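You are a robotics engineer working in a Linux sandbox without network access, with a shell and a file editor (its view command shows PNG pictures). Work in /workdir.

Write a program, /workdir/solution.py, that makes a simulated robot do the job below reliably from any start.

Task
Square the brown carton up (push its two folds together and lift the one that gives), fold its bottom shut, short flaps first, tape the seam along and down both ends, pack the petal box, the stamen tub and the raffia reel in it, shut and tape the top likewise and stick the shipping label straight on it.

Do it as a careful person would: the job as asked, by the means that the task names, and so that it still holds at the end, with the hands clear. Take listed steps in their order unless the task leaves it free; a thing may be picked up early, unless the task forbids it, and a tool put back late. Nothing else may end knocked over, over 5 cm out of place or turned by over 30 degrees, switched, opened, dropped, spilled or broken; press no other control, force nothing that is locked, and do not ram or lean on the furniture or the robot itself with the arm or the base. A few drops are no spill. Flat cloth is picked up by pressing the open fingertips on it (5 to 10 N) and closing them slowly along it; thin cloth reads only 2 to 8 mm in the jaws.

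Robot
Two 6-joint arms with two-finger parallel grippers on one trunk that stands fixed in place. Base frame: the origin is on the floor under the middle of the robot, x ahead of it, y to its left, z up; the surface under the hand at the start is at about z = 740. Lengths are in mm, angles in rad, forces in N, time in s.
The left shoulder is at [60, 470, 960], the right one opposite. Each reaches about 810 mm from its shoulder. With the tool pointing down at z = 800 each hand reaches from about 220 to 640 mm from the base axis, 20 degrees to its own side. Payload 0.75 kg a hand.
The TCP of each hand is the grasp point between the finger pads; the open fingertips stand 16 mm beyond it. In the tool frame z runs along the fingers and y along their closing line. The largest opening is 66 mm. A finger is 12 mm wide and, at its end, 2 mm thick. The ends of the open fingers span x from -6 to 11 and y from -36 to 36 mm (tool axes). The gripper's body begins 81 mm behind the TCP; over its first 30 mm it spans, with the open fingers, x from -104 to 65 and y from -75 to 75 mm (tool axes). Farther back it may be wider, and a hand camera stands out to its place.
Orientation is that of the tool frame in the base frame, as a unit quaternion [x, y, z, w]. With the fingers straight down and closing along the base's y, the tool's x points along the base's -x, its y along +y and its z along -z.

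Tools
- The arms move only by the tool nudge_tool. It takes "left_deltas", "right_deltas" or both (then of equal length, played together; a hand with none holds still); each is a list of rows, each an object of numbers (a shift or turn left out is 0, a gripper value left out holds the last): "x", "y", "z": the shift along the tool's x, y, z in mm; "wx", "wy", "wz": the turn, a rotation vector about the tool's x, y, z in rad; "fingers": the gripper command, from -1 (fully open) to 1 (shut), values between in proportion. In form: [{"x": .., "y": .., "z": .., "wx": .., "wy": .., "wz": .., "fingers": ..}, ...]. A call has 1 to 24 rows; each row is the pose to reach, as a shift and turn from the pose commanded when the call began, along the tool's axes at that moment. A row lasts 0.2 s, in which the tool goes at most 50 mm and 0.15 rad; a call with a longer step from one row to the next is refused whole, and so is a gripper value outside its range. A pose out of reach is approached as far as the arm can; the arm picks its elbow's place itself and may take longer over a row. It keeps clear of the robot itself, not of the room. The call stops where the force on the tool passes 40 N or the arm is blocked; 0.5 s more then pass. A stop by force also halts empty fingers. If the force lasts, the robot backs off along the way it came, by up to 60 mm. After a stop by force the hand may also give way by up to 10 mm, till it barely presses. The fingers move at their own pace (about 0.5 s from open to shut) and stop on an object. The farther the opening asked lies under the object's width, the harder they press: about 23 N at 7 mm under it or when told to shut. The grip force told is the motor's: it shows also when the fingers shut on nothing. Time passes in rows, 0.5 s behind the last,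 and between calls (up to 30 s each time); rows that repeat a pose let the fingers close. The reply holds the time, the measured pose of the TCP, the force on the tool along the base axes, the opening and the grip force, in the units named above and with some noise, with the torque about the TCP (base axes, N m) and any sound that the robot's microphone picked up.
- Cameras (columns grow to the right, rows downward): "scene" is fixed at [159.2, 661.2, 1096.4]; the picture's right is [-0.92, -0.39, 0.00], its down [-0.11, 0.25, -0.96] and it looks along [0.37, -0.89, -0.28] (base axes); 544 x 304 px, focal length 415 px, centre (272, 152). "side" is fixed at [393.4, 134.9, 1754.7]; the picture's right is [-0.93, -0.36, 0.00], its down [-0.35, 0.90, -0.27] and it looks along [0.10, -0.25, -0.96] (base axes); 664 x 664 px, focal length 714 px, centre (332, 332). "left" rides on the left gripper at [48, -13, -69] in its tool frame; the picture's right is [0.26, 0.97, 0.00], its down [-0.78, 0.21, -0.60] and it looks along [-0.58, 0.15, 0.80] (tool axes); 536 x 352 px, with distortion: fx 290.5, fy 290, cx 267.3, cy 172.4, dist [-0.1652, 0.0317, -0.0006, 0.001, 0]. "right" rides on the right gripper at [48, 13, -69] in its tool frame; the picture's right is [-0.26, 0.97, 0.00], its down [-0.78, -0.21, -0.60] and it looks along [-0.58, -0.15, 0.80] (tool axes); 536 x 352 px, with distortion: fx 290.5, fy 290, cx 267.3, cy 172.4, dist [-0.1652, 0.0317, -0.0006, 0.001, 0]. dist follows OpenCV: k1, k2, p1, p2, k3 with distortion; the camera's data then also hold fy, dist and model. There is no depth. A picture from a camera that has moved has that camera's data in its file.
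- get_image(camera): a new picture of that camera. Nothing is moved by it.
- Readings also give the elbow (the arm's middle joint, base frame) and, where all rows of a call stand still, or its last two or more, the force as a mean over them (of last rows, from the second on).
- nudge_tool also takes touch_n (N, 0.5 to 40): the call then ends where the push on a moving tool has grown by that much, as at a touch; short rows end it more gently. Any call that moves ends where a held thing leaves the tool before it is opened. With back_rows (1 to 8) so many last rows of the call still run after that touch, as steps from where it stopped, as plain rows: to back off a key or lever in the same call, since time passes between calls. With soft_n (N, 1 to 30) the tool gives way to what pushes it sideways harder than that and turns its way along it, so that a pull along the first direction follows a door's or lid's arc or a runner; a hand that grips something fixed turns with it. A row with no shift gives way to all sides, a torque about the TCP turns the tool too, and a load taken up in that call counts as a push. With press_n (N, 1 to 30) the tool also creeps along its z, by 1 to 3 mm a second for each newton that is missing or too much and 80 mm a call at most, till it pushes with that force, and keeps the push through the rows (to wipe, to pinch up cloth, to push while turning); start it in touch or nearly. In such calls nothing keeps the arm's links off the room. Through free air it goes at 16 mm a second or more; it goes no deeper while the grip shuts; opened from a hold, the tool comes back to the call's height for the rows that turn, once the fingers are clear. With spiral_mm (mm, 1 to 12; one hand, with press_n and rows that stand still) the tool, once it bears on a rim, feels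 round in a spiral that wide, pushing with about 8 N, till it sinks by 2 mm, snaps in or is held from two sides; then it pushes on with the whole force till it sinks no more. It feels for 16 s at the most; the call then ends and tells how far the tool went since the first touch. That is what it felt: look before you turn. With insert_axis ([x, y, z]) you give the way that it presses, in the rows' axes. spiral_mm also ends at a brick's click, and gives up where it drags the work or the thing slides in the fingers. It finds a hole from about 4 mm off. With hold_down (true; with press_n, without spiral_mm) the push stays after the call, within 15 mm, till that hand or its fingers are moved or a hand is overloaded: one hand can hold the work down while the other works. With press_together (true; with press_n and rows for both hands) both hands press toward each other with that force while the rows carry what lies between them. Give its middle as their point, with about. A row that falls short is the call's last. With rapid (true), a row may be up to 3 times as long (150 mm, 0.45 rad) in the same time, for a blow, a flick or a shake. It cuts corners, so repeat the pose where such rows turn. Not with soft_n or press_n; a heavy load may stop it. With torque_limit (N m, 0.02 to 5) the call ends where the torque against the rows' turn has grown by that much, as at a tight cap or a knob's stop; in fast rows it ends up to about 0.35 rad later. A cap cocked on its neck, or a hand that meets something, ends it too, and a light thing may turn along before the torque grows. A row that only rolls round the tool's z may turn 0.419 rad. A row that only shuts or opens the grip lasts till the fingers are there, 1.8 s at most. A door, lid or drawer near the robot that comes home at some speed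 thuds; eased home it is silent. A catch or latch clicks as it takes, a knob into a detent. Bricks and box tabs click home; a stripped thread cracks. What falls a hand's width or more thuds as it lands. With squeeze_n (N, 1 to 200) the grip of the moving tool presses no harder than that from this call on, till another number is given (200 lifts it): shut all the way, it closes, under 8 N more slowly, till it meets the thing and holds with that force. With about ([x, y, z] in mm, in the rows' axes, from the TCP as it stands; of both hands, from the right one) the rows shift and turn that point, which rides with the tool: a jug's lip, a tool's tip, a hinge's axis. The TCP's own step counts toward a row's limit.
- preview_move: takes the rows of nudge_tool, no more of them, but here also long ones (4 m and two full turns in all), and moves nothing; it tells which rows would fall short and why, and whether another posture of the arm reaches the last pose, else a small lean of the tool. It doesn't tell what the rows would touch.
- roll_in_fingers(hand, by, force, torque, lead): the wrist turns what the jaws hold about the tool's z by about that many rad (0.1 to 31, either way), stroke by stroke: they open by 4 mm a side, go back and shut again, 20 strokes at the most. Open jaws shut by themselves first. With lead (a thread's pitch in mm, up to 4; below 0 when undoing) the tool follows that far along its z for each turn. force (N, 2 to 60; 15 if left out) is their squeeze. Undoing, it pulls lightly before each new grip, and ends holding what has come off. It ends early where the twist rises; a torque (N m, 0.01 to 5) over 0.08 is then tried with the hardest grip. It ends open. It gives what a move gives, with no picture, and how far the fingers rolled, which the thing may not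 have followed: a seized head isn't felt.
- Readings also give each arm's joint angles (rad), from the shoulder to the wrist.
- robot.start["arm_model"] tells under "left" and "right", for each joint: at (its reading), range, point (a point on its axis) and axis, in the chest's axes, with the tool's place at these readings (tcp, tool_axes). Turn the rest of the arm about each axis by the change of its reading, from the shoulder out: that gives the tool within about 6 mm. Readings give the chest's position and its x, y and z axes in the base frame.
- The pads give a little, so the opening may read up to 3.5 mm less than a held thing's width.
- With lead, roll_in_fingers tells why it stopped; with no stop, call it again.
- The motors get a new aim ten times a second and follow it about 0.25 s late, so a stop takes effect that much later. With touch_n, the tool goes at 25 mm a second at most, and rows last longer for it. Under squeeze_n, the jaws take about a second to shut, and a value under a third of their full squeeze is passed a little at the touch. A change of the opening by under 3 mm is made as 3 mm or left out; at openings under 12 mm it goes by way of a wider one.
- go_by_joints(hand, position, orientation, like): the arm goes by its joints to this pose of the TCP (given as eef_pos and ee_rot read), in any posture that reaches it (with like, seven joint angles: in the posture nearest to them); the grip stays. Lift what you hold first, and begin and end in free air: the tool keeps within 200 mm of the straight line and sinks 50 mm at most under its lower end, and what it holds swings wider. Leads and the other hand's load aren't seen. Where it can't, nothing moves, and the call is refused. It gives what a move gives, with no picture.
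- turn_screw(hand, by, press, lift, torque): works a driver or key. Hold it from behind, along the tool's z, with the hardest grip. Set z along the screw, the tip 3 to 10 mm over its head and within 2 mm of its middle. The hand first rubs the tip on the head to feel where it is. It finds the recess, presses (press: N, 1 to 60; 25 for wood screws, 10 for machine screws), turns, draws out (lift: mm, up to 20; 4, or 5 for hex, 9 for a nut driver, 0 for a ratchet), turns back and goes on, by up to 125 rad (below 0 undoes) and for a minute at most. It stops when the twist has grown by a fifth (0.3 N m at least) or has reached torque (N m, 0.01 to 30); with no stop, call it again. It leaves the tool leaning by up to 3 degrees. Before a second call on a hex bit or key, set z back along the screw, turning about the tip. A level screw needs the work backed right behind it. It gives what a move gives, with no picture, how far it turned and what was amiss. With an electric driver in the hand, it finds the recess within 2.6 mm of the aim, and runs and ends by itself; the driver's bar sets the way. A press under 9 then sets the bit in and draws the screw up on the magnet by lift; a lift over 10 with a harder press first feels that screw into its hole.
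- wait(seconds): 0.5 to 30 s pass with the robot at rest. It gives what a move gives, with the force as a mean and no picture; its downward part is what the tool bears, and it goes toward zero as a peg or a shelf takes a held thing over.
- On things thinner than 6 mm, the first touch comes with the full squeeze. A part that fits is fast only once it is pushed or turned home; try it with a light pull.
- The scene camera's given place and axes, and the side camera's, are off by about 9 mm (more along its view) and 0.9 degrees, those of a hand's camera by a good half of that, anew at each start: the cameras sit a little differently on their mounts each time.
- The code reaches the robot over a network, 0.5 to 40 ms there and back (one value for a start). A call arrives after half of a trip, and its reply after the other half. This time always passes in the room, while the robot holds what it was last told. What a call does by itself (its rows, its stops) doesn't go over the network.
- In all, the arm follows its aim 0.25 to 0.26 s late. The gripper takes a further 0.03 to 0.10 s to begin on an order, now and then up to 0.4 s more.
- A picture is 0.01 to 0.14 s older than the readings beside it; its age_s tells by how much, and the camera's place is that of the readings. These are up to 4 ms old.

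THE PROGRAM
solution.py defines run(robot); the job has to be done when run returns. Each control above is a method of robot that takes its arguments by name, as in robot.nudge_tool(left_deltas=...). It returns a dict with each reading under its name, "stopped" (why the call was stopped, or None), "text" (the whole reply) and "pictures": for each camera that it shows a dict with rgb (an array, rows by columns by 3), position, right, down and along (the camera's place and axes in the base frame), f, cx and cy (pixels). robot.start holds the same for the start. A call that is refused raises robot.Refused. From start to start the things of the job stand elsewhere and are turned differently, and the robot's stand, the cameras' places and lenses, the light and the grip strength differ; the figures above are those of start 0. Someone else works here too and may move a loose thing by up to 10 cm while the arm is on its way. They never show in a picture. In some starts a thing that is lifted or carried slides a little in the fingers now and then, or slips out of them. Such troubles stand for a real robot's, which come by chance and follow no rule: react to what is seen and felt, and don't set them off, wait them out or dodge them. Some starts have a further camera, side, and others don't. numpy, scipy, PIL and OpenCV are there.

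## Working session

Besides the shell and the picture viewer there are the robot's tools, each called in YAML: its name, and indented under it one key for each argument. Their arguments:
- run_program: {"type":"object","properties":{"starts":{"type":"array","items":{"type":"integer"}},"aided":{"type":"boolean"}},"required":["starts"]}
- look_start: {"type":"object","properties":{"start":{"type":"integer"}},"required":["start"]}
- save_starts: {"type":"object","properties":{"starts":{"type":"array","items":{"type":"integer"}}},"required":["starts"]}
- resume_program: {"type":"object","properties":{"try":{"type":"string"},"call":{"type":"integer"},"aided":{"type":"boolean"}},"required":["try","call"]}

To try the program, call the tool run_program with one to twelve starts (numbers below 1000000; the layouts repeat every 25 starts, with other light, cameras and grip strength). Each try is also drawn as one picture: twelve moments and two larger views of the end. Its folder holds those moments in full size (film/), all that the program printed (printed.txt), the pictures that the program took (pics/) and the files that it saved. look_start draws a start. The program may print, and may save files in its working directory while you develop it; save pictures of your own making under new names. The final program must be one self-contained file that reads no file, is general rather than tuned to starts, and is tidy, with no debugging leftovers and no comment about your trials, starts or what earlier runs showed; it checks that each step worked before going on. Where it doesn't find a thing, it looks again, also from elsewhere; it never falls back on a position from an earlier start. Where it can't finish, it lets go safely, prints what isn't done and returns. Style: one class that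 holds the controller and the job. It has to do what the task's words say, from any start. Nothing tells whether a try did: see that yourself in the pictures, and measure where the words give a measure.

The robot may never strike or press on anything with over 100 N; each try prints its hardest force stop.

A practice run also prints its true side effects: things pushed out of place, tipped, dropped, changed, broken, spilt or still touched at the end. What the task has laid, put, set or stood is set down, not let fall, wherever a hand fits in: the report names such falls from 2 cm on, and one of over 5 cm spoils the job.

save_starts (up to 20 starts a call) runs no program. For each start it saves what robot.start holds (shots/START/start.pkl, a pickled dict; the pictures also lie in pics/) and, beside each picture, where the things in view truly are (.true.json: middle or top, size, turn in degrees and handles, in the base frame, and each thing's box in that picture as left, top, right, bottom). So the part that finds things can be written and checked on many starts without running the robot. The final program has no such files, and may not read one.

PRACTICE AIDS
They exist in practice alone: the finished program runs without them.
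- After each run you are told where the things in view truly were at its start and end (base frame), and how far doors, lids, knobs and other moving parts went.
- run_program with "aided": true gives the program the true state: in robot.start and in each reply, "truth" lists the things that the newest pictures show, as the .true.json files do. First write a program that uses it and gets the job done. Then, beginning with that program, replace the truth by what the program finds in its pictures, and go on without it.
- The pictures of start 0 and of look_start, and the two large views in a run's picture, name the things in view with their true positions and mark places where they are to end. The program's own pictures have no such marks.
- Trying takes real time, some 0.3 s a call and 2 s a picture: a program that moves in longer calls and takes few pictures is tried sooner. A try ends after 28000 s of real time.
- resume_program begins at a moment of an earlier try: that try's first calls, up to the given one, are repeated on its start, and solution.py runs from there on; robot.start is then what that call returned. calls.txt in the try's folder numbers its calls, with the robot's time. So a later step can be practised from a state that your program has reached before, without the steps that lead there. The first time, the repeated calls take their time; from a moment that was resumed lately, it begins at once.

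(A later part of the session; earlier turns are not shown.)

```bash
cd /workdir && cat dev/job/c_goods.py dev/job/c_square.py
```

```text
    # ------------------------------------------------------------ finding and moving the loose things

    def sight_as(self, form, name, views, radius):
        """The share of a form's outline that is found in the views near where a thing was last seen, and its place."""
        colour, solids, (length, _, _, height), _ = form
        last, label = self.things[name], self.things['label']

        def where(x, y):
            return (np.hypot(x - last[0], y - last[1]) < radius) & ((np.hypot(x - label[0], y - label[1]) > 50) | (name not in GOODS))

        yaws = range(-180, 180, 10) if name == 'tape gun' else range(-90, 90, 10) if length else [0]
        at, score = self.spot(views, colour, solids, height, yaws, where)
        log('  spot', name, at, round(score, 2))
        if score < 0.4:
            return 0, None
        at, hits, misses = self.match(views, colour, lambda at: placed(solids, *at), [at, np.r_[at[:2], last[2]]], (6, 6, 5))
        return hits / (hits + misses) if hits > 15 else 0, at

    def sight(self, name, views, radius):
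        """Measures a thing in the views and tells whether it is there; one that has been handled may have toppled."""
        form = self.forms[name]
        if name in self.handled and name in TOPPLED and len(views) > 1:
            form = THINGS[name]
            (share, at), toppled = (self.sight_as(forms[name], name, views, radius) for forms in (THINGS, TOPPLED))
            if toppled[0] > share + 0.1:
                (share, at), form = toppled, TOPPLED[name]
        else:
            share, at = self.sight_as(form, name, views, radius)
        if share > 0.38:
            self.things[name], self.forms[name] = at, form
        return share > 0.38

    def look_at(self, hand, x, y, side=0.0, height=320.0):
        target = vec(x, y, TABLE + 30)
        return self.look_from(hand, target + rz(heading(SHOULDER[hand] - target) + side) @ vec(110, 0, height), target)

    def scan(self, hand):
        """Views of the table on a hand's side of the carton."""
        x, y = self.middle
        return [self.look_at(hand, x + ahead, y + aside, 0, 400) for ahead, aside in SCANS[hand]]

    def find(self, hand, name):
        """Looks for a thing where it was last seen, then all over that side of the table."""
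        for sides in ((-40, 40), (0, 80), (-80, 20)):
            solids = THINGS[name].solids
            x, y, _ = placed((solids.min((0, 1)) + solids.max((0, 1))) / 2, *self.things[name])
            if self.sight(name, [self.look_at(hand, x, y, side) for side in sides], 130):
                return
            self.sight(name, self.scan(hand), 500)
        raise RuntimeError(f'the {name} is not to be found')

    def fixtures(self):
        """Prisms round the tape gun and the label feeder."""
        return np.array([(*placed([x, y, 0], *self.things[name])[:2], self.things[name][2] + yaw, *size, TABLE + height)
                         for name in self.things for x, y, yaw, *size, height in FIXTURES.get(name, ())])

    def carton_prisms(self):
        """A prism round the carton, unless it is flat."""
        if self.lying is None:
            return [(*self.box[:3], END + 4, SIDE + 4, 0, self.rim + FLAP * cos(self.box[4:].min()))]
        middle, _ = lying_pose(*self.lying)
        return [(*middle[:2], self.lying[2], HINGE[0] + FLAP, END + SIDE * cos(self.lying[3]), 0, 2 * middle[2] - TABLE)] * int(self.lying[3] > 20)

    def prism(self, name, at):
        *size, height = self.forms[name].prism
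        return *at, *size, TABLE + height

    def prisms(self, without=None):
        """What stands about, and last the table: rows of place, turn, half length, half width, rounding and top."""
        goods = [self.prism(name, at) for name, at in self.things.items() if name in self.loose and name != without]
        return np.array([*goods, *self.carton_prisms(), *self.fixtures(), *PLATFORM, (0, 0, 0, 999, 999, 0, TABLE - 10)])

    @staticmethod
    def room(balls, prisms):
        """The least distance between balls (place and radius) and upright prisms."""
        x, y, yaw, length, width, rounding, top = prisms.T
        dx, dy = balls[:, :1] - x, balls[:, 1:2] - y
        beyond = np.abs([dx * cos(yaw) + dy * sin(yaw), dy * cos(yaw) - dx * sin(yaw)]) - np.array([length, width])[:, None]
        return (np.hypot(np.maximum(np.hypot(*np.maximum(beyond, 0)) - rounding, 0), np.maximum(balls[:, 2:3] - top, 0)) - balls[:, 3:]).min()

    def arm_balls(self, hand, p, R, opening=66):
        """Balls that fill the hand and the near half of the forearm."""
        q, balls = self.solve(hand, p, R, USUAL), HAND_BALLS.copy()
        balls[:, 1] -= np.sign(balls[:, 1]) * (balls[:, 2] > -70) * (66 - opening) / 2
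        balls[:, :3] = p + balls[:, :3] @ R.T
        if q is None:
            return balls
        elbow, wrist = chain(hand, q)[2][2:4]
        return np.r_[balls, [(*(wrist + share * (elbow - wrist)), 33) for share in (0.12, 0.25, 0.38, 0.5)]]

    def grip_way(self, hand, name, at, azimuth, tilt):
        """From high up, by a place where the camera sees a thing between the fingers, to the grip on it."""
        p, R = vec(*at[:2], TABLE + self.forms[name].grip), tool(azimuth, tilt)
        before = p - 95 * R[:, 2]
        return [(vec(*(before + 35 * unit(SHOULDER[hand] - before))[:2], CLEAR_HEIGHT), R), (before, R), (p, R)]

    def is_long(self, name):
        """Whether a thing has a length that the fingers must close across."""
        return self.forms[name].prism[0] > 0

    def best_grip(self, hand, name, at, tilts):
        """How good (up to 1) the best grip on a thing at a place is for reach and room, and its azimuth and tilt."""
        prisms, best = self.prisms(name), (-np.inf, None, None)
        azimuths = at[2] + np.array([0, 180]) if self.is_long(name) else heading(vec(*at[:2], 0) - SHOULDER[hand]) + np.arange(-120, 121, 20)
        for azimuth, tilt in itertools.product(sorted(azimuths, key=lambda a: abs(wrap(a - 40 * MIRROR[hand]))), tilts):
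            way = self.grip_way(hand, name, at, azimuth, tilt)
            places = [a[0] + share * (b[0] - a[0]) for a, b in zip(way, way[1:]) for share in (0.35, 0.7, 1)]
            worth = min(self.ease(hand, way, USUAL) / 0.3, 1)
            if worth > best[0]:
                worth = min(worth, self.room(np.concatenate([self.arm_balls(hand, p, way[0][1]) for p in places]), prisms) / 20)
            if worth > best[0]:
                best = worth, azimuth, tilt
            if best[0] >= 1:
                break
        return best

    def pick(self, hand, name, tilts):
        """Takes a thing after a last look at it and lifts it a little; returns the grip's azimuth and tilt, or None."""
        worth, azimuth, tilt = self.best_grip(hand, name, self.things[name], tilts)
        log(' pick', hand, name, self.things[name], round(worth, 2), azimuth, tilt)
        if worth < 0:
            return None
        planned = self.things[name]
        way = self.grip_way(hand, name, planned, azimuth, tilt)
        self.set_grip(hand, OPEN)
        self.travel(hand, *way[0])
        self.move(**{hand: way[1]})
        self.settle(2, **{hand: way[1]})
        if self.sight(name, [self.view(hand)], 40) and np.linalg.norm((self.things[name] - planned)[:2]) < 15:
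            azimuth += wrap(self.things[name][2] - azimuth, 180) * self.is_long(name)
            p, R = self.grip_way(hand, name, self.things[name], azimuth, tilt)[2]
            self.settle(1.5, **{hand: (p - 60 * R[:, 2], R)})
            self.handled.add(name)
            self.move(**{hand: (p, R)}, step=12)
            self.set_grip(hand, SHUT, GENTLE)
            self.move(**{hand: (p + 25 * UP, R)}, step=10)
            self.probe()
            if self.holds(hand):
                return azimuth, tilt
        self.set_grip(hand, OPEN)
        self.move(**{hand: way[1::-1]})
        return None

    def set_down(self, hand, p, R):
        """Lowers what a hand holds to where it should rest and on till it does, and lets go."""
        self.settle(2, **{hand: (p + 14 * UP, R)})
        self.lower(hand, 28)
        self.set_grip(hand, OPEN)

    def body(self, name, at):
        """Balls that cover the ground under one of the goods."""
        length, width, rounding, _ = self.forms[name].prism
        return np.c_[placed([[share * (length - width), 0, 20] for share in (-1, 0, 1)], *at), np.full(3, 1.3 * width + rounding)]

    def free_places(self, name, near):
        """Places on the table, nearest first, where a thing would stand well clear of the rest."""
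        x, y = self.middle
        places = itertools.product(np.arange(self.edge + 40, x + 60, 20), np.arange(-30, y + 520, 20), range(-90, 90, 30) if self.is_long(name) else [0])
        for at in sorted(places, key=lambda at: np.hypot(*np.subtract(at[:2], near))):
            body = self.body(name, at)
            if (body[:, 0] - body[:, 3]).min() > self.edge + 10 and self.room(body, self.prisms(name)[:-1]) > 20:
                yield vec(*at)

    def plan_shift(self, name, near, worth):
        """How good the left hand's best way is to move a thing to a free place, the place, and the hand's tilt.

        `worth(place)` tells how well, up to 1, a place will do.
        """
        grips = [(min(self.best_grip('left', name, self.things[name], [tilt])[0], 0.8), tilt) for tilt in LEFT_TILTS]
        best = (0.0, None, None)
        for at in self.free_places(name, near):
            most = worth(at)
            for good, tilt in grips:
                if min(good, most) > best[0]:
                    good = min(good, most, self.best_grip('left', name, at, [tilt])[0])
                    best = (good, at, tilt) if good > best[0] else best
            if best[0] >= max(grips)[0]:
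                break
        return best

    def shift(self, name, at, tilt):
        """The left hand moves a thing to a place."""
        if self.pick('left', name, [tilt]) is None:
            return
        way = self.grip_way('left', name, at, self.best_grip('left', name, at, [tilt])[1], tilt)
        (start, axes), (p, R) = self.aim['left'], way[2]
        self.move(left=(start + 70 * UP - 20 * axes[:, 2], axes), step=25)
        self.travel('left', p + 95 * UP - 20 * R[:, 2], R)
        self.move(left=(p + 25 * UP, R), step=25)
        if not self.holds('left'):
            raise RuntimeError(f'the {name} slipped out of the fingers')
        self.set_down('left', p, R)
        self.things[name] = at
        self.probe()
        self.move(left=way[1::-1])

    def survey(self):
        """Finds the things on either side of the carton and settles where it will be worked on."""
        x, y = self.middle = self.lying[:2]
        self.work = vec(max(self.edge + 100, 410), -135)
        self.things = {'label': vec(x + 110, y + 290, 0), 'tape gun': vec(x + 110, y - 400, 0),
                       **{name: vec(x - 30, y + 300, 0) for name in GOODS}}
        for hand, names in (('right', ['tape gun']), ('left', ['label', *GOODS])):
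            views = self.scan(hand)
            for name in names:
                if not self.sight(name, views, 330):
                    self.find(hand, name)
            self.park(hand)
        self.flip_place = vec(self.work[0], np.clip(self.things['tape gun'][1] + 300, -200, -140))

    def leeway(self, name, at, lying):
        """How far one of the goods at a place is from the ground that the carton and the hands need."""
        x, y, yaw, _ = lying
        ground = np.array([(*placed([0, -WIDTH / 2, 0], x, y, yaw)[:2], yaw, HINGE[0] + FLAP, (LENGTH + WIDTH) / 2, 25, 999),
                           (*self.work, 0, 0, 0, 170, 999), (*self.standing_place(), 0, 0, 0, 165, 999),
                           (*self.flip_place + (-30, 150), 0, 45, 55, 0, 999)])
        hand = np.concatenate([self.arm_balls('left', *self.folds(lying, 0, 2, 12, rise)['left'][:2], 0) for rise in (0, 30)])
        return min(self.room(self.body(name, at), ground), self.room(hand, np.array([self.prism(name, at)])) - 8)

    def clear_goods(self):
        """Moves aside those of the goods that are in the way."""
        lying = np.r_[self.squaring_place(), self.lying[2:]]
        for _ in range(6):
            plans = [(*self.plan_shift(name, self.things[name][:2], lambda at: self.leeway(name, at, lying) / 15), name)
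                     for name in GOODS if self.leeway(name, self.things[name], lying) < 0]
            good, at, tilt, name = max(plans, key=lambda plan: plan[0], default=(0, None, None, None))
            if good <= 0:
                break
            self.shift(name, at, tilt)
            self.find('left', name)
        self.park('left')

    def find_goods(self):
        self.park('right')
        for name in self.loose:
            self.find('left', name)

    # ------------------------------------------------------------ squaring the carton up

    def find_tube(self):
        """Measures the carton as it lies, flat or opened."""
        for _ in range(3):
            x, y, yaw, _ = self.lying
            middle, _ = lying_pose(x, y, yaw, 50)
            views = [self.look_from('left', vec(280, middle[1] / 2 + 190, 1130), middle),
                     self.look_from('right', vec(270, middle[1] - 80, 1200), middle)]
            guesses = [(x, y, yaw, corner) for corner in (2, 25, 50, 72)] + [(*self.spot_flat_carton(views), 2)]
            lying = self.measure(views, 'card', lying_solids, guesses, (30, 30, 10, 15), 1.1)
            if lying is not None:
                self.lying = lying
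                return
            self.lying[:3] = guesses[-1][:3]
        raise RuntimeError('the carton is not to be found')

    def fold_room(self, place):
        """By how many mm the hands would reach the folds, clear of the gun and the feeder, if the carton lay at a place."""
        lying, fixtures = np.r_[place, self.lying[2:]], self.fixtures()
        away = place + rz(lying[2])[:2, 1] * LENGTH / 2 - SHOULDER['left'][:2]
        spare = min(FOLD_REACH - np.linalg.norm(away), place[0] - max(self.edge + 95, 375)) * 0.7
        if spare < -30:
            return spare
        poses = self.folds(lying, 0, 2, 12, 2)
        rim = placed([(x, y, 5) for x in (-135, 135) for y in np.linspace(-290, 120, 12)], *lying[:3])
        return min(spare, self.room(np.c_[rim, np.zeros(len(rim))], fixtures),
                   *(self.room(self.arm_balls(hand, *poses[hand][:2], 0), fixtures) - 3 * (hand == 'right') for hand in HANDS))

    def squaring_place(self):
        """Where the carton is best squared: where it lies, if that will do."""
        if self.fold_room(self.lying[:2]) >= 0:
            return self.lying[:2]
        shifts = np.array(list(itertools.product(range(-120, 81, 10), range(-80, 141, 10))), float)
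        return self.lying[:2] + max(shifts, key=lambda by: min(self.fold_room(self.lying[:2] + by), 12) - np.linalg.norm(by) / 25)

    def drag_carton(self, place):
        """The right hand's fingertips press on the flat carton and slide it to a place."""
        def way(tilt):
            R = tool(np.clip(heading(start - SHOULDER['right'][:2]), yaw - 45, yaw + 45), tilt)
            return [(*by_tip(placed([0, -40, 2 * CARD + rise], *xy, yaw), R), OPEN) for xy, rise in ((start, 120), (start, 25), (start, 0), (place, 0))]

        start, yaw = self.lying[:2], self.lying[2]
        (high, near, down, there), posture = self.easiest('right', map(way, (0, 15, 30, 45)), 0.1)
        self.travel('right', *high[:2], posture)
        self.settle(2, right=near)
        self.push['right'] = -10 * UP
        self.move(right=down, step=6)
        self.push['right'] = np.r_[6 * unit(place - start), -10]
        self.move(right=there, step=8)
        self.back_off('right', 0, None, 120)

    def fold_pose(self, hand, place, yaw, lean, across):
        """Shut fingers with the back of one finger's end at a place, leaning toward the carton and along its fold."""
        push, ahead = MIRROR[hand] * rz(yaw)[:, 1], rz(yaw)[:, 0]
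        z = unit(push * np.tan(np.radians(lean)) + ahead * np.tan(np.radians(across)) - UP)
        R = frame(z, np.cross(rz(yaw)[:, 1], z))
        return *by_tip(place + UP * 6 * abs(R[2, 0]) - 2 * push, R), SHUT

    def folds(self, lying, front, end, back=0.0, rise=0.0):
        """The poses that hold the folds while the long wall stands at `front` degrees and the short one at `end`."""
        x, y, yaw, _ = lying
        left = rz(yaw)[:, 1]
        fold = vec(x, y, TABLE) + left * LENGTH / 2
        across = next((a for a in range(0, 50, 5) if all(
            self.solve('left', *self.fold_pose('left', fold + UP * z - 15 * left, yaw, 30, a)[:2], USUAL, 0.1) is not None for z in (0, 190))), 50)
        opened = min((front + end - 2) / 70, 1.0)
        ramps = 30 + 8 * opened, 24 + 11 * opened
        heights = LENGTH * sin(front) + 2.7 - 6 * min(front / 20, 1), WIDTH * sin(end) + 3 - 7 * opened
        runs = 0, LENGTH * cos(front) + WIDTH * cos(end)
        return {hand: self.fold_pose(hand, fold - left * run - MIRROR[hand] * left * (CARD * sin(angle) + back) + UP * (height + rise),
                                     yaw, ramp, across * (hand == 'left'))
                for hand, ramp, height, run, angle in zip(HANDS, ramps, heights, runs, (front, end))}

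    def squeeze(self, left, right, down=0.0):
        """Has the hands push the folds together; the left fingertips also bear down on the table."""
        along = rz(self.lying[2])[:, 1]
        self.push = {'left': -left * along - down * UP, 'right': right * along}

    def break_open(self, rise):
        """Pushes the flat carton's folds together and lifts the right one; tells whether it gives.

        The left fingertips stay down on the table, under the crease's middle, where they can't catch in it.
        """
        def poses(end, back):
            return {**self.folds(self.lying, 0, end, back, rise), 'left': self.folds(self.lying, 0, end, back, -3)['left']}

        force, spans = 0.0, []
        self.squeeze(0, 0, 6)
        self.move(**poses(2, 2))
        for end in (2, 2, 2, 2, 2, 4, 6, 8, 11, 14, 18, 22):
            left, right = map(self.force, HANDS)
            felt = max((left - right) @ rz(self.lying[2])[:, 1] / 2, *np.linalg.norm([left, right], axis=1) - 9)
            before, force = force, np.clip(force + min(0.7 * (26 - 1.4 * max(end - 11, 0) - felt), 8), 0, 35)
            self.squeeze(min(before, force), force, 6)
            self.move(**poses(end, 0), step=5)
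            spans.append(np.linalg.norm(np.subtract(*[p + 16 * R[:, 2] for p, R in map(self.pose, HANDS)])))
            if spans[-1] < LENGTH + WIDTH * cos(end) - 15:
                break
        log(np.array(spans))
        return len(spans) == 12 and spans[-1] < spans[4] - 3

    def open_out(self, rise):
        """Opens the carton well past square, as its creases spring back, and lets it down again."""
        self.both([self.folds(self.lying, 0, 2, 12, 40), self.folds(self.lying, 0, 2, 10, 15)], step=20)
        self.settle(0.8, **self.folds(self.lying, 0, 2, 4, 2))
        if self.break_open(rise):
            for front, end, force in ((4, 24, 8), (12, 28, 5), (22, 34, 3), (30, 40, 2), (37, 48, 2), (43, 57, 2), (49, 63, 2), (54, 70, 2), (61, 78, 3)):
                self.squeeze(force, force)
                self.move(**self.folds(self.lying, front, end), step=12)
            self.probe()
            way = [(50, 68, -3, -3), (40, 58, -4, -5), (28, 56, -5, -6), (15, 65, -5, -6), (4, 73, -4, -4), (1, 74, 25)]
        else:
            self.move(**self.folds(self.lying, 0, 4), step=8)
            way = [(0, 2, 15, 2)]
        self.squeeze(0, 0)
        for station in way:
            self.move(**self.folds(self.lying, *station), step=12)
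            self.probe()
        self.move(**self.folds(self.lying, *way[-1][:2], 50, 130))
        self.anchor(*HANDS)

    def square(self):
        for attempt, rise in enumerate((0, 0, 0, -1.5, 1.5, 0, -1.5, 1.5)):
            place = self.squaring_place()
            if np.linalg.norm(place - self.lying[:2]) > 1:
                self.drag_carton(place)
            else:
                for hand, pose in self.folds(self.lying, 0, 2, 12, 170).items():
                    self.set_grip(hand, OPEN)
                    self.travel(hand, *pose[:2])
                if self.unmoved(HANDS, 'card', lying_solids, self.lying, (30, 30, 10, 1)) or attempt > 2:
                    self.open_out(rise)
            self.find_tube()
            if self.lying[3] > 40:
                return
        raise RuntimeError('the carton does not open')

    def probe(self):
        pass
```

```bash
cd /workdir && cat dev/job/d_stand.py dev/job/e_close.py
```

```text
    # ------------------------------------------------------------ standing the tube on its top flaps

    def standing_place(self):
        return max(self.edge + 70, 405), -145

    def ways_up(self):
        """Ways to take the tube by its upper bottom flap and swing it, bottom up, to where `self.box` is.

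        Their last two poses lead on to the place where it will be shut.
        """
        x, y, yaw, corner = self.lying
        start = vec(x, y, TABLE + CARD) + rz(yaw) @ vec(-HINGE[0], -WIDTH * cos(corner), WIDTH * sin(corner) + CARD / 2)
        end, last = self.on_box(self.hinge('right'), DOWN)[0], vec(*self.work, self.rim) - SIDE * rz(SEAM)[:, 1]
        for first, slant, early in itertools.product((15, 25, 35, 45), (10, 0, 20, 30, -8, -15, -22), (0, 0.25)):
            in_flap = frame([cos(slant), sin(slant), 0], [sin(slant), -cos(slant), 0])

            def held(hinge, facing, pitch):
                turn = rz(facing) @ ry(pitch)
                return hinge + turn @ vec(-50, 0, 0), turn @ in_flap

            p, R = held(start, yaw, 0)[0], held(start, yaw, first)[1]
            before = p - 68 * held(start, yaw, 0.6 * first)[1][:, 2]
            swing = [held(start + moved * (end - start) + rise * UP, yaw + turned * (TURNED - 90 - yaw), pitch)
                     for moved, rise, turned, pitch in ((0.1 + early, 110, early / 2, 42), (0.3 + early, 110, 0.2 + early, 58),
                                                        (0.7 + early, 80, 0.6 + early, 75), (1, 45, 1, 91), (1, 30, 1, 91))]
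            if self.room(self.arm_balls('right', before, R), PLATFORM) > 8:
                yield [(before + 120 * UP, R), (before, R, OPEN), (p, R), (p + 2.4 * first * UP, R), *swing,
                       held((end + last) / 2 + 22 * UP, (TURNED + SEAM) / 2 - 90, 91), held(last + 22 * UP, SEAM - 90, 91)]

    def take_tube(self):
        """The right hand pinches the lying tube's upper flap; returns the rest of its way."""
        for attempt in range(4):
            way, posture = self.easiest('right', self.ways_up())
            self.park('left')
            self.set_grip('right', OPEN)
            self.travel('right', *way[0], posture)
            if self.unmoved(['right'], 'card', lying_solids, self.lying, (30, 30, 10, 3)) or attempt:
                self.settle(2, right=way[1])
                self.move(right=way[2], step=12)
                (p, R), rise = way[2], way[3][0] - way[2][0]
                slack = 50 * np.tan(np.arcsin(-R[2, 2]))
                self.set_grip('right', jaws(CARD + slack + 4))
                self.move(right=[(p + share * rise, R, jaws(CARD + (1 - share) * slack)) for share in (0.15, 0.4)], step=5)
                self.set_grip('right', SHUT)
                if self.holds('right', 1):
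                    return way[3:-2]
                self.move(right=[(None, None, OPEN)] * 3 + [way[1], way[0]], step=20)
            self.find_tube()
        raise RuntimeError('the carton\'s flap is not to be had')

    def stand_up(self):
        """Stands the tube bottom up, unless a mishap has left it so; the right hand keeps hold of its flap."""
        if self.lying is None:
            return
        self.box = vec(*self.standing_place(), TURNED, 74, 0, 0, 0, 0)
        self.move(right=self.take_tube(), step=18, turn=5)
        self.anchor('right')
        self.probe()
        if not (self.holds('right', 1) and self.lower('right', 40)):
            raise RuntimeError('the carton does not stand')
        self.lying = None
        self.probe()

    def find_fallen_tube(self):
        """Finds the tube, lying or standing, after it has got away from the hand."""
        target = (lying_pose(*self.lying)[0] + vec(*self.standing_place(), TABLE + 100)) / 2
        views = [self.look_from(hand, target + 1.15 * place, target) for hand in HANDS for place in BOX_VIEWS[hand]]
        self.park(*HANDS)
        grid, share = self.plan_view(views, 'card', TABLE + 90)
        inside = (np.nan_to_num(share) > 0.85) & (np.linalg.norm(grid - target[:2], axis=-1) < 300)
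        middle = grid[inside].mean(0) if inside.any() else target[:2]
        lying = self.match(views, 'card', lying_solids, [(*(middle + 30 * rz(yaw)[:2, 1]), yaw, 70) for yaw in range(-75, 76, 25)], (30, 30, 10, 10))
        standing = self.match(views, 'card', self.box_solids, [(*middle, yaw, 72, 0, 0, 0, 0) for yaw in range(-50, 121, 20)], (25, 25, 8, 10, 3, 3, 3, 3))
        self.lying, self.box = (lying[0] if lying[1] - lying[2] > standing[1] - standing[2] else None), standing[0]

    def lower(self, hand, most, stride=4.0):
        """Lowers a hand till what it holds rests on something; tells whether it does."""
        p, R = self.aim[hand]
        lags = []
        for depth in np.arange(stride, most + stride, stride):
            self.move(**{hand: (p - depth * UP, R)})
            lags.append(self.lag(hand))
            if lags[-1] > min(lags) + 3.5:
                break
        log('  lags', np.array(lags))
        self.move(**{hand: (self.aim[hand][0] + (lags[-1] - min(lags) - 1) * UP, R)})
        self.anchor(hand)
        return lags[-1] > min(lags) + 3.5

    def box_solids(self, box):
        """The standing carton; `box` holds its place, turn and corner, and the flaps to the right, far, left and near."""
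        below = np.full(4, 0.0 if self.rim > TABLE + FLAP + HINGE[0] else 90.0)
        return vec(*box[:2], self.rim - HINGE[0]) + carton_plates(box[3], np.r_[box[4:], below]) @ rz(box[2]).T

    def find_box(self, hand):
        """Measures the standing carton and its upper flaps; if it isn't there, looks again from farther off."""
        middle, guesses = vec(*self.box[:2], self.rim - 30), [self.box]
        stiff = self.rim < TABLE + FLAP + HINGE[0] or self.box[4:].min() > 85
        spread = np.r_[25, 25, 8, 2 if stiff else 10, np.where(self.box[4:] > 85, 0.5, 12)]
        for away in (np.eye(3), 1.15 * rz(20), 1.15 * rz(-20)):
            views = [self.look_from(hand, middle + away @ place, middle) for place in BOX_VIEWS[hand]]
            box = self.measure(views, 'card', self.box_solids, guesses, spread, 1.1)
            if box is not None:
                self.box = box
                return
            guesses = [self.box + np.r_[0, 0, turn, np.zeros(5)] for turn in range(-80, 81, 20)]
        raise RuntimeError('the carton is not to be found')

    def note_pinch(self):
        """Measures the carton and works out where the right hand holds its long flap."""
        if not self.holds('right', 1):
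            raise RuntimeError('the carton slipped out of the fingers')
        self.find_box('left')
        p, R = self.aim['right']
        _, across, up = R[:, 1] @ rz(self.box[2])
        self.box[LONG_FLAP['right']] = np.degrees(np.arctan(-up / across))
        origin, turn, _ = self.on_box(self.hinge('right'), rx(-self.box[LONG_FLAP['right']]))
        self.pinch['right'] = (p - origin) @ turn, turn.T @ R
        log('  pinch', self.pinch['right'][0], np.degrees(rotvec(self.pinch['right'][1] @ DOWN.T)))
        self.probe()

    def pinch_will_do(self):
        """Whether the right hand holds its flap well inside the edge and leaves the left hand room at the near end."""
        place, R = self.pinch['right']
        return 42 < place[2] < 68 and (place - 90 * R[:, 2])[0] > -24

    def carry_box(self, place, yaw):
        """The right hand brings the carton to a place by its long flap and keeps hold; open below, it is lifted."""
        lift = 22 * (self.rim > TABLE + FLAP + HINGE[0])
        for attempt in range(3):
            if self.holds('right', 1) and not self.pinch_will_do():
                self.back_off('right', 70, jaws(30), 60)
            if not self.holds('right', 1):
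                self.take_flap('right', 10, 58, tool(0, 15))
            start, way = self.box[:3].copy(), []
            if np.linalg.norm(start[:2] - place) < 12 + 4 * attempt and abs(start[2] - yaw) < 6:
                return
            for share in np.linspace(0, 1, 7):
                self.box[:3] = start + share * (vec(*place, yaw) - start)
                p, R, _ = self.flap_pinch('right', self.box[LONG_FLAP['right']])
                way.append((p + lift * UP, R))
            self.move(right=way, step=15, turn=5)
            self.anchor('right')
            if lift:
                self.lower('right', 30)
            self.note_pinch()
        raise RuntimeError('the carton does not follow the hand')

    # ------------------------------------------------------------ folding an end shut

    def on_box(self, place, R, grip=None):
        """A waypoint given in the carton's frame: from the middle of its rim, x along the seam."""
        turn = rz(self.box[2])
        return vec(*self.box[:2], self.rim) + turn @ place, turn @ R, grip

    def bear(self, hand, force):
        """Has the hand's next moves exert a force, given in the carton's frame."""
        self.push[hand] = rz(self.box[2]) @ force

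    def hinge(self, hand):
        """The middle of the hinge of the long flap on a hand's side."""
        return -MIRROR[hand] * vec(WIDTH * cos(self.box[3]), WIDTH * sin(self.box[3]) + CARD, 0) / 2

    def square_frame(self, hand):
        """Sets the carton's frame to where it will be once it has come square behind the wall that a hand holds."""
        before = self.hinge(hand)
        self.box[3] = 90
        self.box[:2] += (rz(self.box[2]) @ (before - self.hinge(hand)))[:2]

    def flap_pinch(self, hand, angle, back=0.0, grip=None):
        """The pose that holds the long flap on a hand's side while it is folded in by an angle."""
        turn, (place, R) = rx(-MIRROR[hand] * angle), self.pinch[hand]
        return self.on_box(self.hinge(hand) + turn @ (place - back * R[:, 2]), turn @ R, grip)

    def take_flap(self, hand, along, height, R):
        """Pinches the long flap on a hand's side."""
        for _ in range(3):
            self.find_box(hand)
            self.pinch[hand] = vec(along, 0, height), R
            angle = self.box[LONG_FLAP[hand]]
            p, axes, _ = self.flap_pinch(hand, angle, 65)
            self.hover(hand, p, axes, self.rim + 190)
            self.settle(2, **{hand: (p, axes, jaws(44))})
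            self.move(**{hand: self.flap_pinch(hand, angle)}, step=12)
            self.set_grip(hand, SHUT)
            if self.holds(hand, 1):
                return
            self.back_off(hand, 65, jaws(44), 90)
        raise RuntimeError('a long flap is not to be had')

    def on_short_flap(self, end, angle, across, R, gap=3.0):
        """Shut fingers on the far (1) or near (-1) short flap; they follow its arc and then go straight down.

        Returns the waypoint and the force that it takes.
        """
        inward, radius = vec(-end * cos(angle), 0, -sin(angle)), min(68, 58 / max(sin(angle), 0.1))
        place = vec(end * (END - radius * sin(angle)), across, radius * cos(angle) - CARD) - (gap + CARD / 2) * inward
        return self.on_box(*by_tip(place, R), SHUT), (1 + max(angle, 0) / 25) * inward

    def press_short_flap(self, hand, end, last, stance):
        """Folds a short flap in with a fingertip; `stance(angle)` tells where across it and with what axes.

        The other hand holds its long flap aside till the short one is past, and then against it, which squares the carton.
        """
        start, other = self.box[SHORT_FLAP[end]], OTHER[hand]

        def guide(angle):
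            self.box[LONG_FLAP[other]] = np.interp(angle, (20, 40), (-5, 3))
            return {other: self.flap_pinch(other, self.box[LONG_FLAP[other]])}

        self.move(**guide(start), step=6)
        (p, R, _), _ = self.on_short_flap(end, start, *stance(start), 30)
        self.hover(hand, p, R, self.rim + 170)
        self.settle(2, **{hand: (p, R, SHUT)})
        for angle in np.linspace(last, start + 8, int((last - start) / 15) + 1)[::-1]:
            waypoint, force = self.on_short_flap(end, angle, *stance(angle))
            self.bear(hand, force)
            self.move(**{hand: waypoint}, **guide(angle), step=8)
            self.probe()
            if self.lag(hand) > 30 or self.force(hand)[2] > 28:
                raise RuntimeError('a short flap does not go down')

    def crease(self, end, across, R):
        """The left hand folds a short flap well in, so that it stays half down."""
        self.press_short_flap('left', end, 102, lambda angle: (across, R))
        self.push['left'] = np.zeros(3)
        way = [self.on_short_flap(end, angle, across, R, gap)[0] for angle, gap in ((75, 3), (50, 3), (35, 15))]
        p, R, _ = way[-1]
        self.move(left=way + [(p - 70 * R[:, 2] + 70 * UP, R)], step=20)
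        self.anchor('left')
        self.box[SHORT_FLAP[end]] = 48

    def hold_far_flap(self):
        """The right hand draws the far short flap over and keeps it down."""
        def stance(angle):
            share = np.clip((angle - 10) / 50, 0, 1)
            return 18 * share - 30, tool(90, 30 - 25 * share)

        self.press_short_flap('right', 1, 96, stance)

    def astride(self, y, z, roll, finger, opening=66.0, x=-74.0):
        """The left hand astride its long flap from the near end, by its inner (-1) or outer (1) fingertip."""
        R = tool(-5, 63, roll)
        place = vec(x, y, z) + (finger + 1) / 2 * opening * R[0, 1] * vec(1, 0, 0)
        return self.on_box(*by_tip(place, R, finger * (opening / 2 + 1)), jaws(opening))

    def on_long_flap(self, side, along, angle, R, gap=3.0):
        """Shut fingers on the outer face of the left (1) or right (-1) long flap."""
        place = vec(along, side * SIDE, 0) + rx(side * angle) @ vec(0, side * (CARD / 2 + gap), 68 - angle / 10)
        return self.on_box(*by_tip(place, R), SHUT)

    def press_long_flap(self, side, along, R, *stations):
        """The right hand folds a long flap in, through stations of angle and force."""
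        for angle, force in stations:
            self.bear('right', -force * vec(0, side * cos(angle), sin(angle)))
            self.move(right=self.on_long_flap(side, along, angle, R), step=8)
            self.probe()

    def check_flat(self, hand):
        if self.lag(hand) > 12:
            raise RuntimeError('a long flap does not go down')

    def lean_left_flap(self):
        """The left hand's inner finger keeps the near flap down while the outer one leans the long flap over it."""
        self.set_grip('left', OPEN)
        for y, z, roll, opening, x, force in ((40, 56, 0, 66, -74, 0), (36, 25, 0, 66, -80, 3), (30, 1, 0, 66, -90, 8),
                                              (26, -3, 35, 66, -92, 13), (24, -4, 62, 66, -92, 16), (24, -4, 72, 56, -92, 16),
                                              (24, -4, 76, 45, -92, 16), (24, -4, 78, 34, -92, 16), (24, -4, 78, 23, -92, 15)):
            self.bear('left', -force * UP)
            self.move(left=self.astride(y, z, roll, -1, opening, x), step=8, turn=5)
        self.probe()

    def flatten_left_flap(self):
        """The right hand takes the leaning flap over and presses it flat; the left one then holds it and its wall."""
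        p, R = self.aim['right']
        self.push['right'] = np.zeros(3)
        self.move(right=(p + 65 * UP, R), step=15)
        self.settle(2, right=self.on_long_flap(1, 30, 68, R, 22))
        self.press_long_flap(1, 30, R, (68, 4))
        self.push['left'] = np.zeros(3)
        self.move(left=[self.astride(24, 0, 78, -1, 30, -94), self.astride(24, 3, 78, -1, 32, -108), self.astride(24, 7, 78, -1, 32, -134)], step=8)
        self.probe()
        self.press_long_flap(1, 30, R, (80, 7), (90, 14))
        self.check_flat('right')
        self.move(left=[self.astride(30, 45, 70, -1, 50, -125), self.astride(42, 45, -20, -1, 66, -80)], step=20)
        self.settle(2, left=self.astride(42, 14, -20, -1))
        self.move(left=self.astride(32, 13, -20, -1), step=6)
        self.probe()
        self.bear('left', -16 * UP)
        self.move(left=self.astride(32, 6, -20, -1), step=4)
        self.probe()
        self.back_off('right', 0, None, 150)

    def fold_right_flap(self):
        """The right hand pushes its long flap over, against the left hand's outer finger behind the other wall."""
        R = tool(90, 40)
        p, axes, _ = self.on_long_flap(-1, -42, self.box[LONG_FLAP['right']], R, 25)
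        self.move(right=(p + (self.rim + 150 - p[2]) * UP, axes))
        self.settle(2, right=(p, axes))
        self.press_long_flap(-1, -42, R, (15, 2), (40, 3), (65, 6), (82, 9), (90, 13))
        self.check_flat('right')

    def span_seam(self):
        """The left hand opens across the seam and holds both long flaps down."""
        self.bear('left', -14 * UP)
        self.move(left=[self.astride(28, 6, 4, -1, opening) for opening in (66, 55, 44, 33, 22, 11, 0, 0)]
                  + [self.astride(30, 6, -8, 1, opening) for opening in (0, 11, 22, 33, 44, 56, 56)], turn=5)
        self.probe()
        self.bear('left', -24 * UP)
        self.move(left=self.astride(29, 6, 0, 1, 56), turn=4)
        self.back_off('right', 0, None, 150)
        self.check_flat('left')
        self.box[4:] = 90

    def stiffen(self):
        """Creases the short flap at the blunt corner, which keeps the tube square from then on."""
        if self.holds('right', 1):
            self.note_pinch()
        self.carry_box(self.standing_place(), TURNED)
        self.square_frame('right')
        self.crease(1, -66, tool(230, 58))
        self.box[3] = 80
        self.note_pinch()

    def fold_shut(self):
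        """Folds the short flaps and then the long ones; the left hand ends holding the seam down."""
        self.carry_box(self.work, SEAM)
        self.square_frame('right')
        self.crease(-1, -58, tool(-35, 48))
        self.take_flap('left', -88, 62, tool(0, 62))
        self.box[LONG_FLAP['right']] = -3
        self.back_off('right', 70, jaws(30), 60)
        self.square_frame('left')
        self.hold_far_flap()
        self.lean_left_flap()
        self.flatten_left_flap()
        self.fold_right_flap()
        self.span_seam()
        self.probe()
```

```bash
cd /workdir && cat dev/job/f_tape.py dev/job/g_flip.py dev/job/h_pack.py
```

```text
    # ------------------------------------------------------------ taping

    def gun_grip(self, pitch=0.0, rise=0.0):
        """The right hand's pose at the handle of the gun where it lies."""
        return placed(GUN_GRIP + rise * UP, *self.gun), rz(self.gun[2]) @ ry(pitch) @ GUN_IN_HAND.T

    @staticmethod
    def held_gun(points, hold):
        """Points of the gun from the TCP, in the gun's nominal axes; `hold` tells how far it has slid and pivoted."""
        return (points - GUN_GRIP) @ ry(hold[3]).T + hold[:3]

    def roller_at(self, x, z, lean, y=0.0):
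        """The right hand's pose that has the roller at a place on the carton, the handle leaning toward its near end.

        The gun is canted a little, which keeps the handle's end resting on the hand.
        """
        axes = rx(10) @ frame([0, -1, 0], [sin(lean), 0, -cos(lean)])
        return self.on_box(vec(x, y, z) - axes @ self.held_gun(ROLLER, self.hold), axes @ GUN_IN_HAND.T)

    def carry_way(self):
        """The way of the gun from its place on the table to over the carton."""
        def hanging(place, share, pitch):
            return place, rz(self.gun[2] + share * (self.box[2] - 90 - self.gun[2])) @ ry(pitch) @ GUN_IN_HAND.T

        return [self.gun_grip(24, 90), self.gun_grip(38, 190), hanging(vec(440, -490, 1010), 0.45, 50),
                hanging(vec(460, -450, self.rim + 160), 0.9, 68), self.roller_at(100, 45, 12, -130)]

    def take_gun(self):
        """The right hand takes the gun by its handle and brings it over the carton."""
        for attempt in range(3):
            self.find('right', 'tape gun')
            self.gun = self.things['tape gun']
            p, R = self.gun_grip(22)
            self.travel('right', p + 110 * UP, R)
            if self.unmoved(['right'], 'warm', lambda at: placed(GUN, *at), self.gun, (10, 10, 5)):
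                break
        if self.gun_home is None or (self.gun_at_home and np.linalg.norm(self.gun - self.gun_home) > 25):
            self.gun_home = self.gun
        self.settle(1.5, right=(p + 45 * UP, R, OPEN))
        self.move(right=(p, R), step=15)
        self.set_grip('right', SHUT)
        self.hold, self.gun_at_home = vec(13, 0, 0, 0), False
        if self.holds('right'):
            self.push['right'] = GUN_WEIGHT * UP
            self.move(right=self.carry_way(), step=30)
        if not self.holds('right'):
            raise RuntimeError('the tape gun is not in the fingers')

    def sight_gun(self):
        """Measures with the left camera how the gun has settled in the jaws."""
        p, R = self.pose('right')
        hold = self.measure([self.view('left')], 'vivid', lambda at: p + self.held_gun(GUN, at) @ (R @ GUN_IN_HAND).T, self.hold, (6, 3, 4, 3))
        if hold is not None and (np.abs(hold - (12, -4, 0, 2)) < (14, 12, 13, 8)).all():
            self.hold = hold

    def roll_to(self, x, z, lean, step, y=2.0):
        """Moves the roller along the seam, making up for how far the arm trails to one side; tells whether tape ran."""
        trail = (self.aim['right'][0] - self.pose('right')[0]) @ rz(self.box[2])[:, 1]
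        self.move(right=self.roller_at(x, z, lean, y + np.clip(trail, -8, 8)), step=step)
        return self.tape_ran()

    def tape_seam(self):
        """Rolls the tape on from the middle of the seam to its far end; tells whether it was heard to run all the way.

        Where it falls silent, the roller goes back and bears down harder or a little to one side.
        """
        top, taped, self.ripped = CARD / 2 + ROLLER_RADIUS + 2, -34, False
        self.settle(2, right=self.roller_at(-12, top + 14, 12))
        self.sight_gun()
        self.gprobe()
        for depth, y in ((0, 2), (3, 2), (6, 2), (6, 9), (6, -5), (9, 2), (9, 9), (9, -5), (12, 2)):
            self.settle(2, right=self.roller_at(max(taped, -12), top + 8, 12, y))
            self.push['right'] = (GUN_WEIGHT - 9) * UP
            for x in range(max(taped, -12), 121, 11):
                if self.roll_to(x, top - depth, 12, 6, y):
                    taped = x
                elif x - taped >= 33:
                    break
                if x in (-12, 32, 98):
                    self.sight_gun()
            self.gprobe()
            log(' taped', depth, y, taped)
            self.push['right'] = GUN_WEIGHT * UP
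            if taped >= 98:
                return True
            self.move(right=self.roller_at(x, top + 10, 12, y), step=8)
        return False

    def tape_wall(self):
        """Hooks the roller over the far end and draws it against the wall, harder and harder as the gun gives way.

        The gun twists in the jaws, which pries them open; the hand leans less by as much, to keep the roll off the rim.
        Returns on how many of the three stretches the tape was heard to run.
        """
        wall, depth, runs = END + CARD / 2 + ROLLER_RADIUS, 17, 0
        self.move(right=self.roller_at(wall + 14, 22, 18), step=12)
        self.settle(2, right=self.roller_at(wall + 14, -6, 18, 2))
        snug, self.ripped = self.opening('right'), False
        for z, lean in ((-6, 18), (-25, 10), (-44, 6)):
            for _ in range(5):
                twist = 3.4 * (self.opening('right') - snug)
                depth += 8 * (twist < 12)
                ran = self.roll_to(wall - depth, z, max(lean - twist, -6), 10)
                self.gprobe()
                if ran:
                    runs += 1
                    break
        self.move(right=[self.roller_at(wall + 5, -40, 8), self.roller_at(wall + 5, 45, 12, -40)], step=15)
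        log(' wall', runs, depth)
        return runs

    def return_gun(self):
        self.gun = self.gun_home - self.hold[0] * rz(self.gun_home[2])[:, 0]
        way = self.carry_way()
        nearest = np.argmin([np.linalg.norm(p - self.aim['right'][0]) for p, *_ in way])
        self.move(right=way[nearest::-1], step=30)
        self.push['right'] = np.zeros(3)
        self.move(right=self.gun_grip(22, 2), step=12)
        self.back_off('right', 0, OPEN, 120)
        self.gun_at_home = True

    def tape_half(self):
        """Tapes from the middle of the seam down its far end, with a fresh grip on the gun if one pass won't do."""
        seam, wall = False, 0
        for attempt in range(4):
            try:
                self.take_gun()
                if seam:
                    self.settle(2, right=self.roller_at(90, 30, 12))
                    self.sight_gun()
                seam = seam or self.tape_seam()
                wall = max(wall, self.tape_wall())
                self.return_gun()
            except RuntimeError as why:
                self.recover(why, 'right')
            if seam and self.gun_at_home and wall >= 3 - min(attempt, 1):
                return
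        raise RuntimeError('the tape does not stick')

    def stroke(self, normal, turn, place):
        """The way of shut fingertips that clamp two opposite walls and slide the carton round.

        The left one's wall faces `normal` at first. Each station holds both hands' poses and the way that wall faces.
        """
        half = (END if abs(wrap(normal - self.box[2], 180)) < 45 else SIDE) + CARD / 2
        shares = np.linspace(0, 1, 3 + int(abs(turn) / 20))
        for share, gap, z in [(0, 30, 80), (0, 26, 20), (0, 20, -25), *[(share, 3, -25) for share in shares], (1, 22, -25), (1, 30, 80)]:
            facing, middle = normal + share * turn, vec(*(self.box[:2] + share * (place - self.box[:2])), self.rim + z)
            axes = {'left': tool(-50 - facing / 4, np.interp(facing, (50, 85), (54, 46))), 'right': tool(50 + facing / 4, 42)}
            out = rz(facing)[:, 0]
            yield {hand: (*by_tip(middle - MIRROR[hand] * (half + gap) * out, axes[hand]), SHUT) for hand in HANDS}, out

    def shove(self, stroke):
        way = [poses for poses, _ in stroke]
        for hand in HANDS:
            self.travel(hand, *way[0][hand][:2])
        self.move(**way[1])
        self.settle(3, **way[2])
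        for poses, out in stroke[3:-2]:
            self.push = {hand: MIRROR[hand] * 10 * out for hand in HANDS}
            self.move(**poses, step=12)
        self.probe()
        self.push = {hand: np.zeros(3) for hand in HANDS}
        self.both(way[-2:], step=15)
        self.anchor(*HANDS)
        self.park('left')

    def place_box(self, place, yaw):
        """Brings the shut carton to a place and a heading, by strokes as long as the arms can follow."""
        for _ in range(9):
            turn = yaw - self.box[2]
            if abs(turn) < 5 and np.linalg.norm(place - self.box[:2]) < 15:
                return
            choices = [(normal, np.clip(normal + share * turn, 46, 162) - normal) for share in np.linspace(1, 0, 19)
                       for normal in 40 + (self.box[2] - 40) % 90 + vec(0, 90) if normal < 165]
            for normal, by in sorted(choices, key=lambda choice: abs(turn - choice[1])):
                stroke = list(self.stroke(normal, by, place))
                if all(self.ease(hand, [poses[hand] for poses, _ in stroke], USUAL) > 0.08 for hand in HANDS):
                    break
            else:
                raise RuntimeError('the carton is out of reach')
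            log(' stroke', round(normal), round(by))
            try:
                self.shove(stroke)
                self.box[:3] = *place, self.box[2] + by
            except RuntimeError as why:
                self.recover(why, *HANDS)
            self.find_box('right')
        raise RuntimeError('the carton does not stay where it is slid')

    def hold_seam(self):
        """The left hand presses on the near end of the seam."""
        p, R, grip = self.astride(29, 6, 0, 1, 56)
        self.travel('left', p + 80 * UP, R)
        self.settle(2, left=(p + 20 * UP, R, grip))
        self.bear('left', -24 * UP)
        self.move(left=(p, R), step=8)

    def tape(self):
        """Tapes the seam from its middle and down the far end, turns the carton round and does the other half."""
        self.find_box('right')
        self.tape_half()
        self.back_off('left', 30, None, 90)
        self.box[2] -= 180
        self.place_box(self.work, SEAM)
        self.hold_seam()
        self.tape_half()
        self.back_off('left', 30, None, 90)
        self.park('left')
        self.find_box('right')

    # ------------------------------------------------------------ turning the carton over

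    def clamp(self, x, height, roll, tilt, gap):
        """Both hands' open fingertips on the long walls, rolled about the line between them."""
        half = SIDE + CARD / 2 + gap + 6 * cos(tilt)
        return {hand: self.on_box(*by_tip(vec(x, -MIRROR[hand] * half, TABLE + height - self.rim), ry(roll) @ tool(90 * MIRROR[hand], tilt)), jaws(50))
                for hand in HANDS}

    def quarter_turn(self, start, lifted, end):
        """Lifts the carton between the pads' ends, which grip only while level, rolls it a quarter and sets it down."""
        self.settle(1.5, **self.clamp(*start, 90, 90, 7))
        self.move(**self.clamp(*start, 90, 90, 0), step=4)
        for hand in HANDS:
            self.bear(hand, vec(0, 15 * MIRROR[hand], 0))
        self.move(**self.clamp(*start, 90, 90, -1))
        self.both([self.clamp(*lifted, roll, 90, -1) for roll in (90, 60, 30, 0)] + [self.clamp(end[0], end[1] + 15, 0, 84, -1)], step=12, turn=6)
        self.probe()
        self.move(**self.clamp(*end, 0, 84, -1), step=4)
        self.probe()
        self.push = {hand: np.zeros(3) for hand in HANDS}
        self.move(**self.clamp(*end, 0, 84, 12), step=8)
        self.anchor(*HANDS)

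    def turn_over(self):
        """Turns the carton onto its end wall and from there onto its bottom, midway between the goods and the gun."""
        self.place_box(self.flip_place, 4)
        for hand, pose in self.clamp(0, 290, 90, 90, 50).items():
            self.travel(hand, *pose[:2], vec(0, 0, 1, 2, 1, -1))
        self.move(**self.clamp(0, 160, 90, 90, 25))
        self.quarter_turn((0, 145), (-10, 215), (-35, 123))
        self.both([self.clamp(-20, 160, 0, 90, 16), self.clamp(0, 160, 90, 90, 16)])
        self.quarter_turn((0, 156), (-20, 200), (-32, 78))
        self.both([self.clamp(-32, 130, 0, 70, 30), self.clamp(-32, 270, 0, 50, 60)], step=20)
        self.anchor(*HANDS)
        self.rim = TABLE + 2 * HINGE[0] + CARD / 2
        self.box[3:] = 90, 0, 0, 0, 0

    # ------------------------------------------------------------ packing

    def slot_way(self, name, tilt):
        """The right hand's way down to a thing's place in the carton, with the gripper's body midway between the flaps."""
        along, across, azimuth, _ = SLOTS[name]
        p, R, _ = self.on_box(vec(along, across, TABLE + 2 * CARD + self.forms[name].grip - self.rim), tool(azimuth, tilt))
        return [(p + rise * UP, R) for rise in (CLEAR_HEIGHT - p[2], 190, 25, 0)]

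    def stow(self, name):
        """The right hand sets a thing into the carton."""
        grip = self.pick('right', name, SLOTS[name][3])
        if grip is None:
            return
        high, before, _ = self.grip_way('right', name, self.things[name], *grip)
        self.move(right=[(before[0] + 25 * UP, before[1]), high], step=25)
        way = self.slot_way(name, grip[1])
        if self.holds('right'):
            self.travel('right', *way[0])
            self.settle(1.5, right=way[1])
        if not self.holds('right'):
            raise RuntimeError(f'the {name} slipped out of the fingers')
        self.move(right=way[2], step=15)
        self.probe()
        self.loose.remove(name)
        self.set_down('right', *way[3])
        self.probe()
        self.move(right=way[2::-1], step=20)
        self.anchor('right')

    def plan_packing(self, names):
        """The next of some goods, and the left hand's plan to bring it if the right one can't get at any; else None."""
        def worth(name, at):
            return self.best_grip('right', name, at, SLOTS[name][3])[0]

        direct = max((worth(name, self.things[name]), name) for name in names)
        if direct[0] > 0.55:
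            return direct[1], None
        near = self.box[:2] + (0, 190)
        good, name, *plan = max((plan[0], name, *plan[1:]) for name in names
                                for plan in [self.plan_shift(name, near, lambda at: worth(name, at) if at[1] < 170 else 0)])
        if max(good, direct[0]) <= 0:
            return None
        return (name, plan) if good > direct[0] + 0.15 or direct[0] <= 0 else (direct[1], None)

    def make_room(self):
        """Draws the carton away from goods that stand too close to it."""
        place = vec(self.box[0], max(self.box[1] - 75, self.things['tape gun'][1] + 200))
        if self.box[1] - place[1] < 25:
            raise RuntimeError('the goods are out of reach')
        self.park('left')
        self.carry_box(place, 4)
        self.back_off('right', 70, jaws(30), 100)

    def pack_next(self):
        """Packs one of the goods, or prepares for that; one that has toppled could roll in the carton, so it goes last."""
        self.find_goods()
        steady = [name for name in self.loose if self.forms[name] is THINGS[name]]
        name, plan = (steady and self.plan_packing(steady)) or self.plan_packing(self.loose) or (None, None)
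        if plan:
            self.shift(name, *plan)
        elif name:
            self.park('left')
            self.find_box('right')
            self.stow(name)
        else:
            self.make_room()

    def pack(self):
        for _ in range(14):
            self.persist(self.pack_next)
            if not self.loose:
                return
        raise RuntimeError('the goods could not be packed')
```

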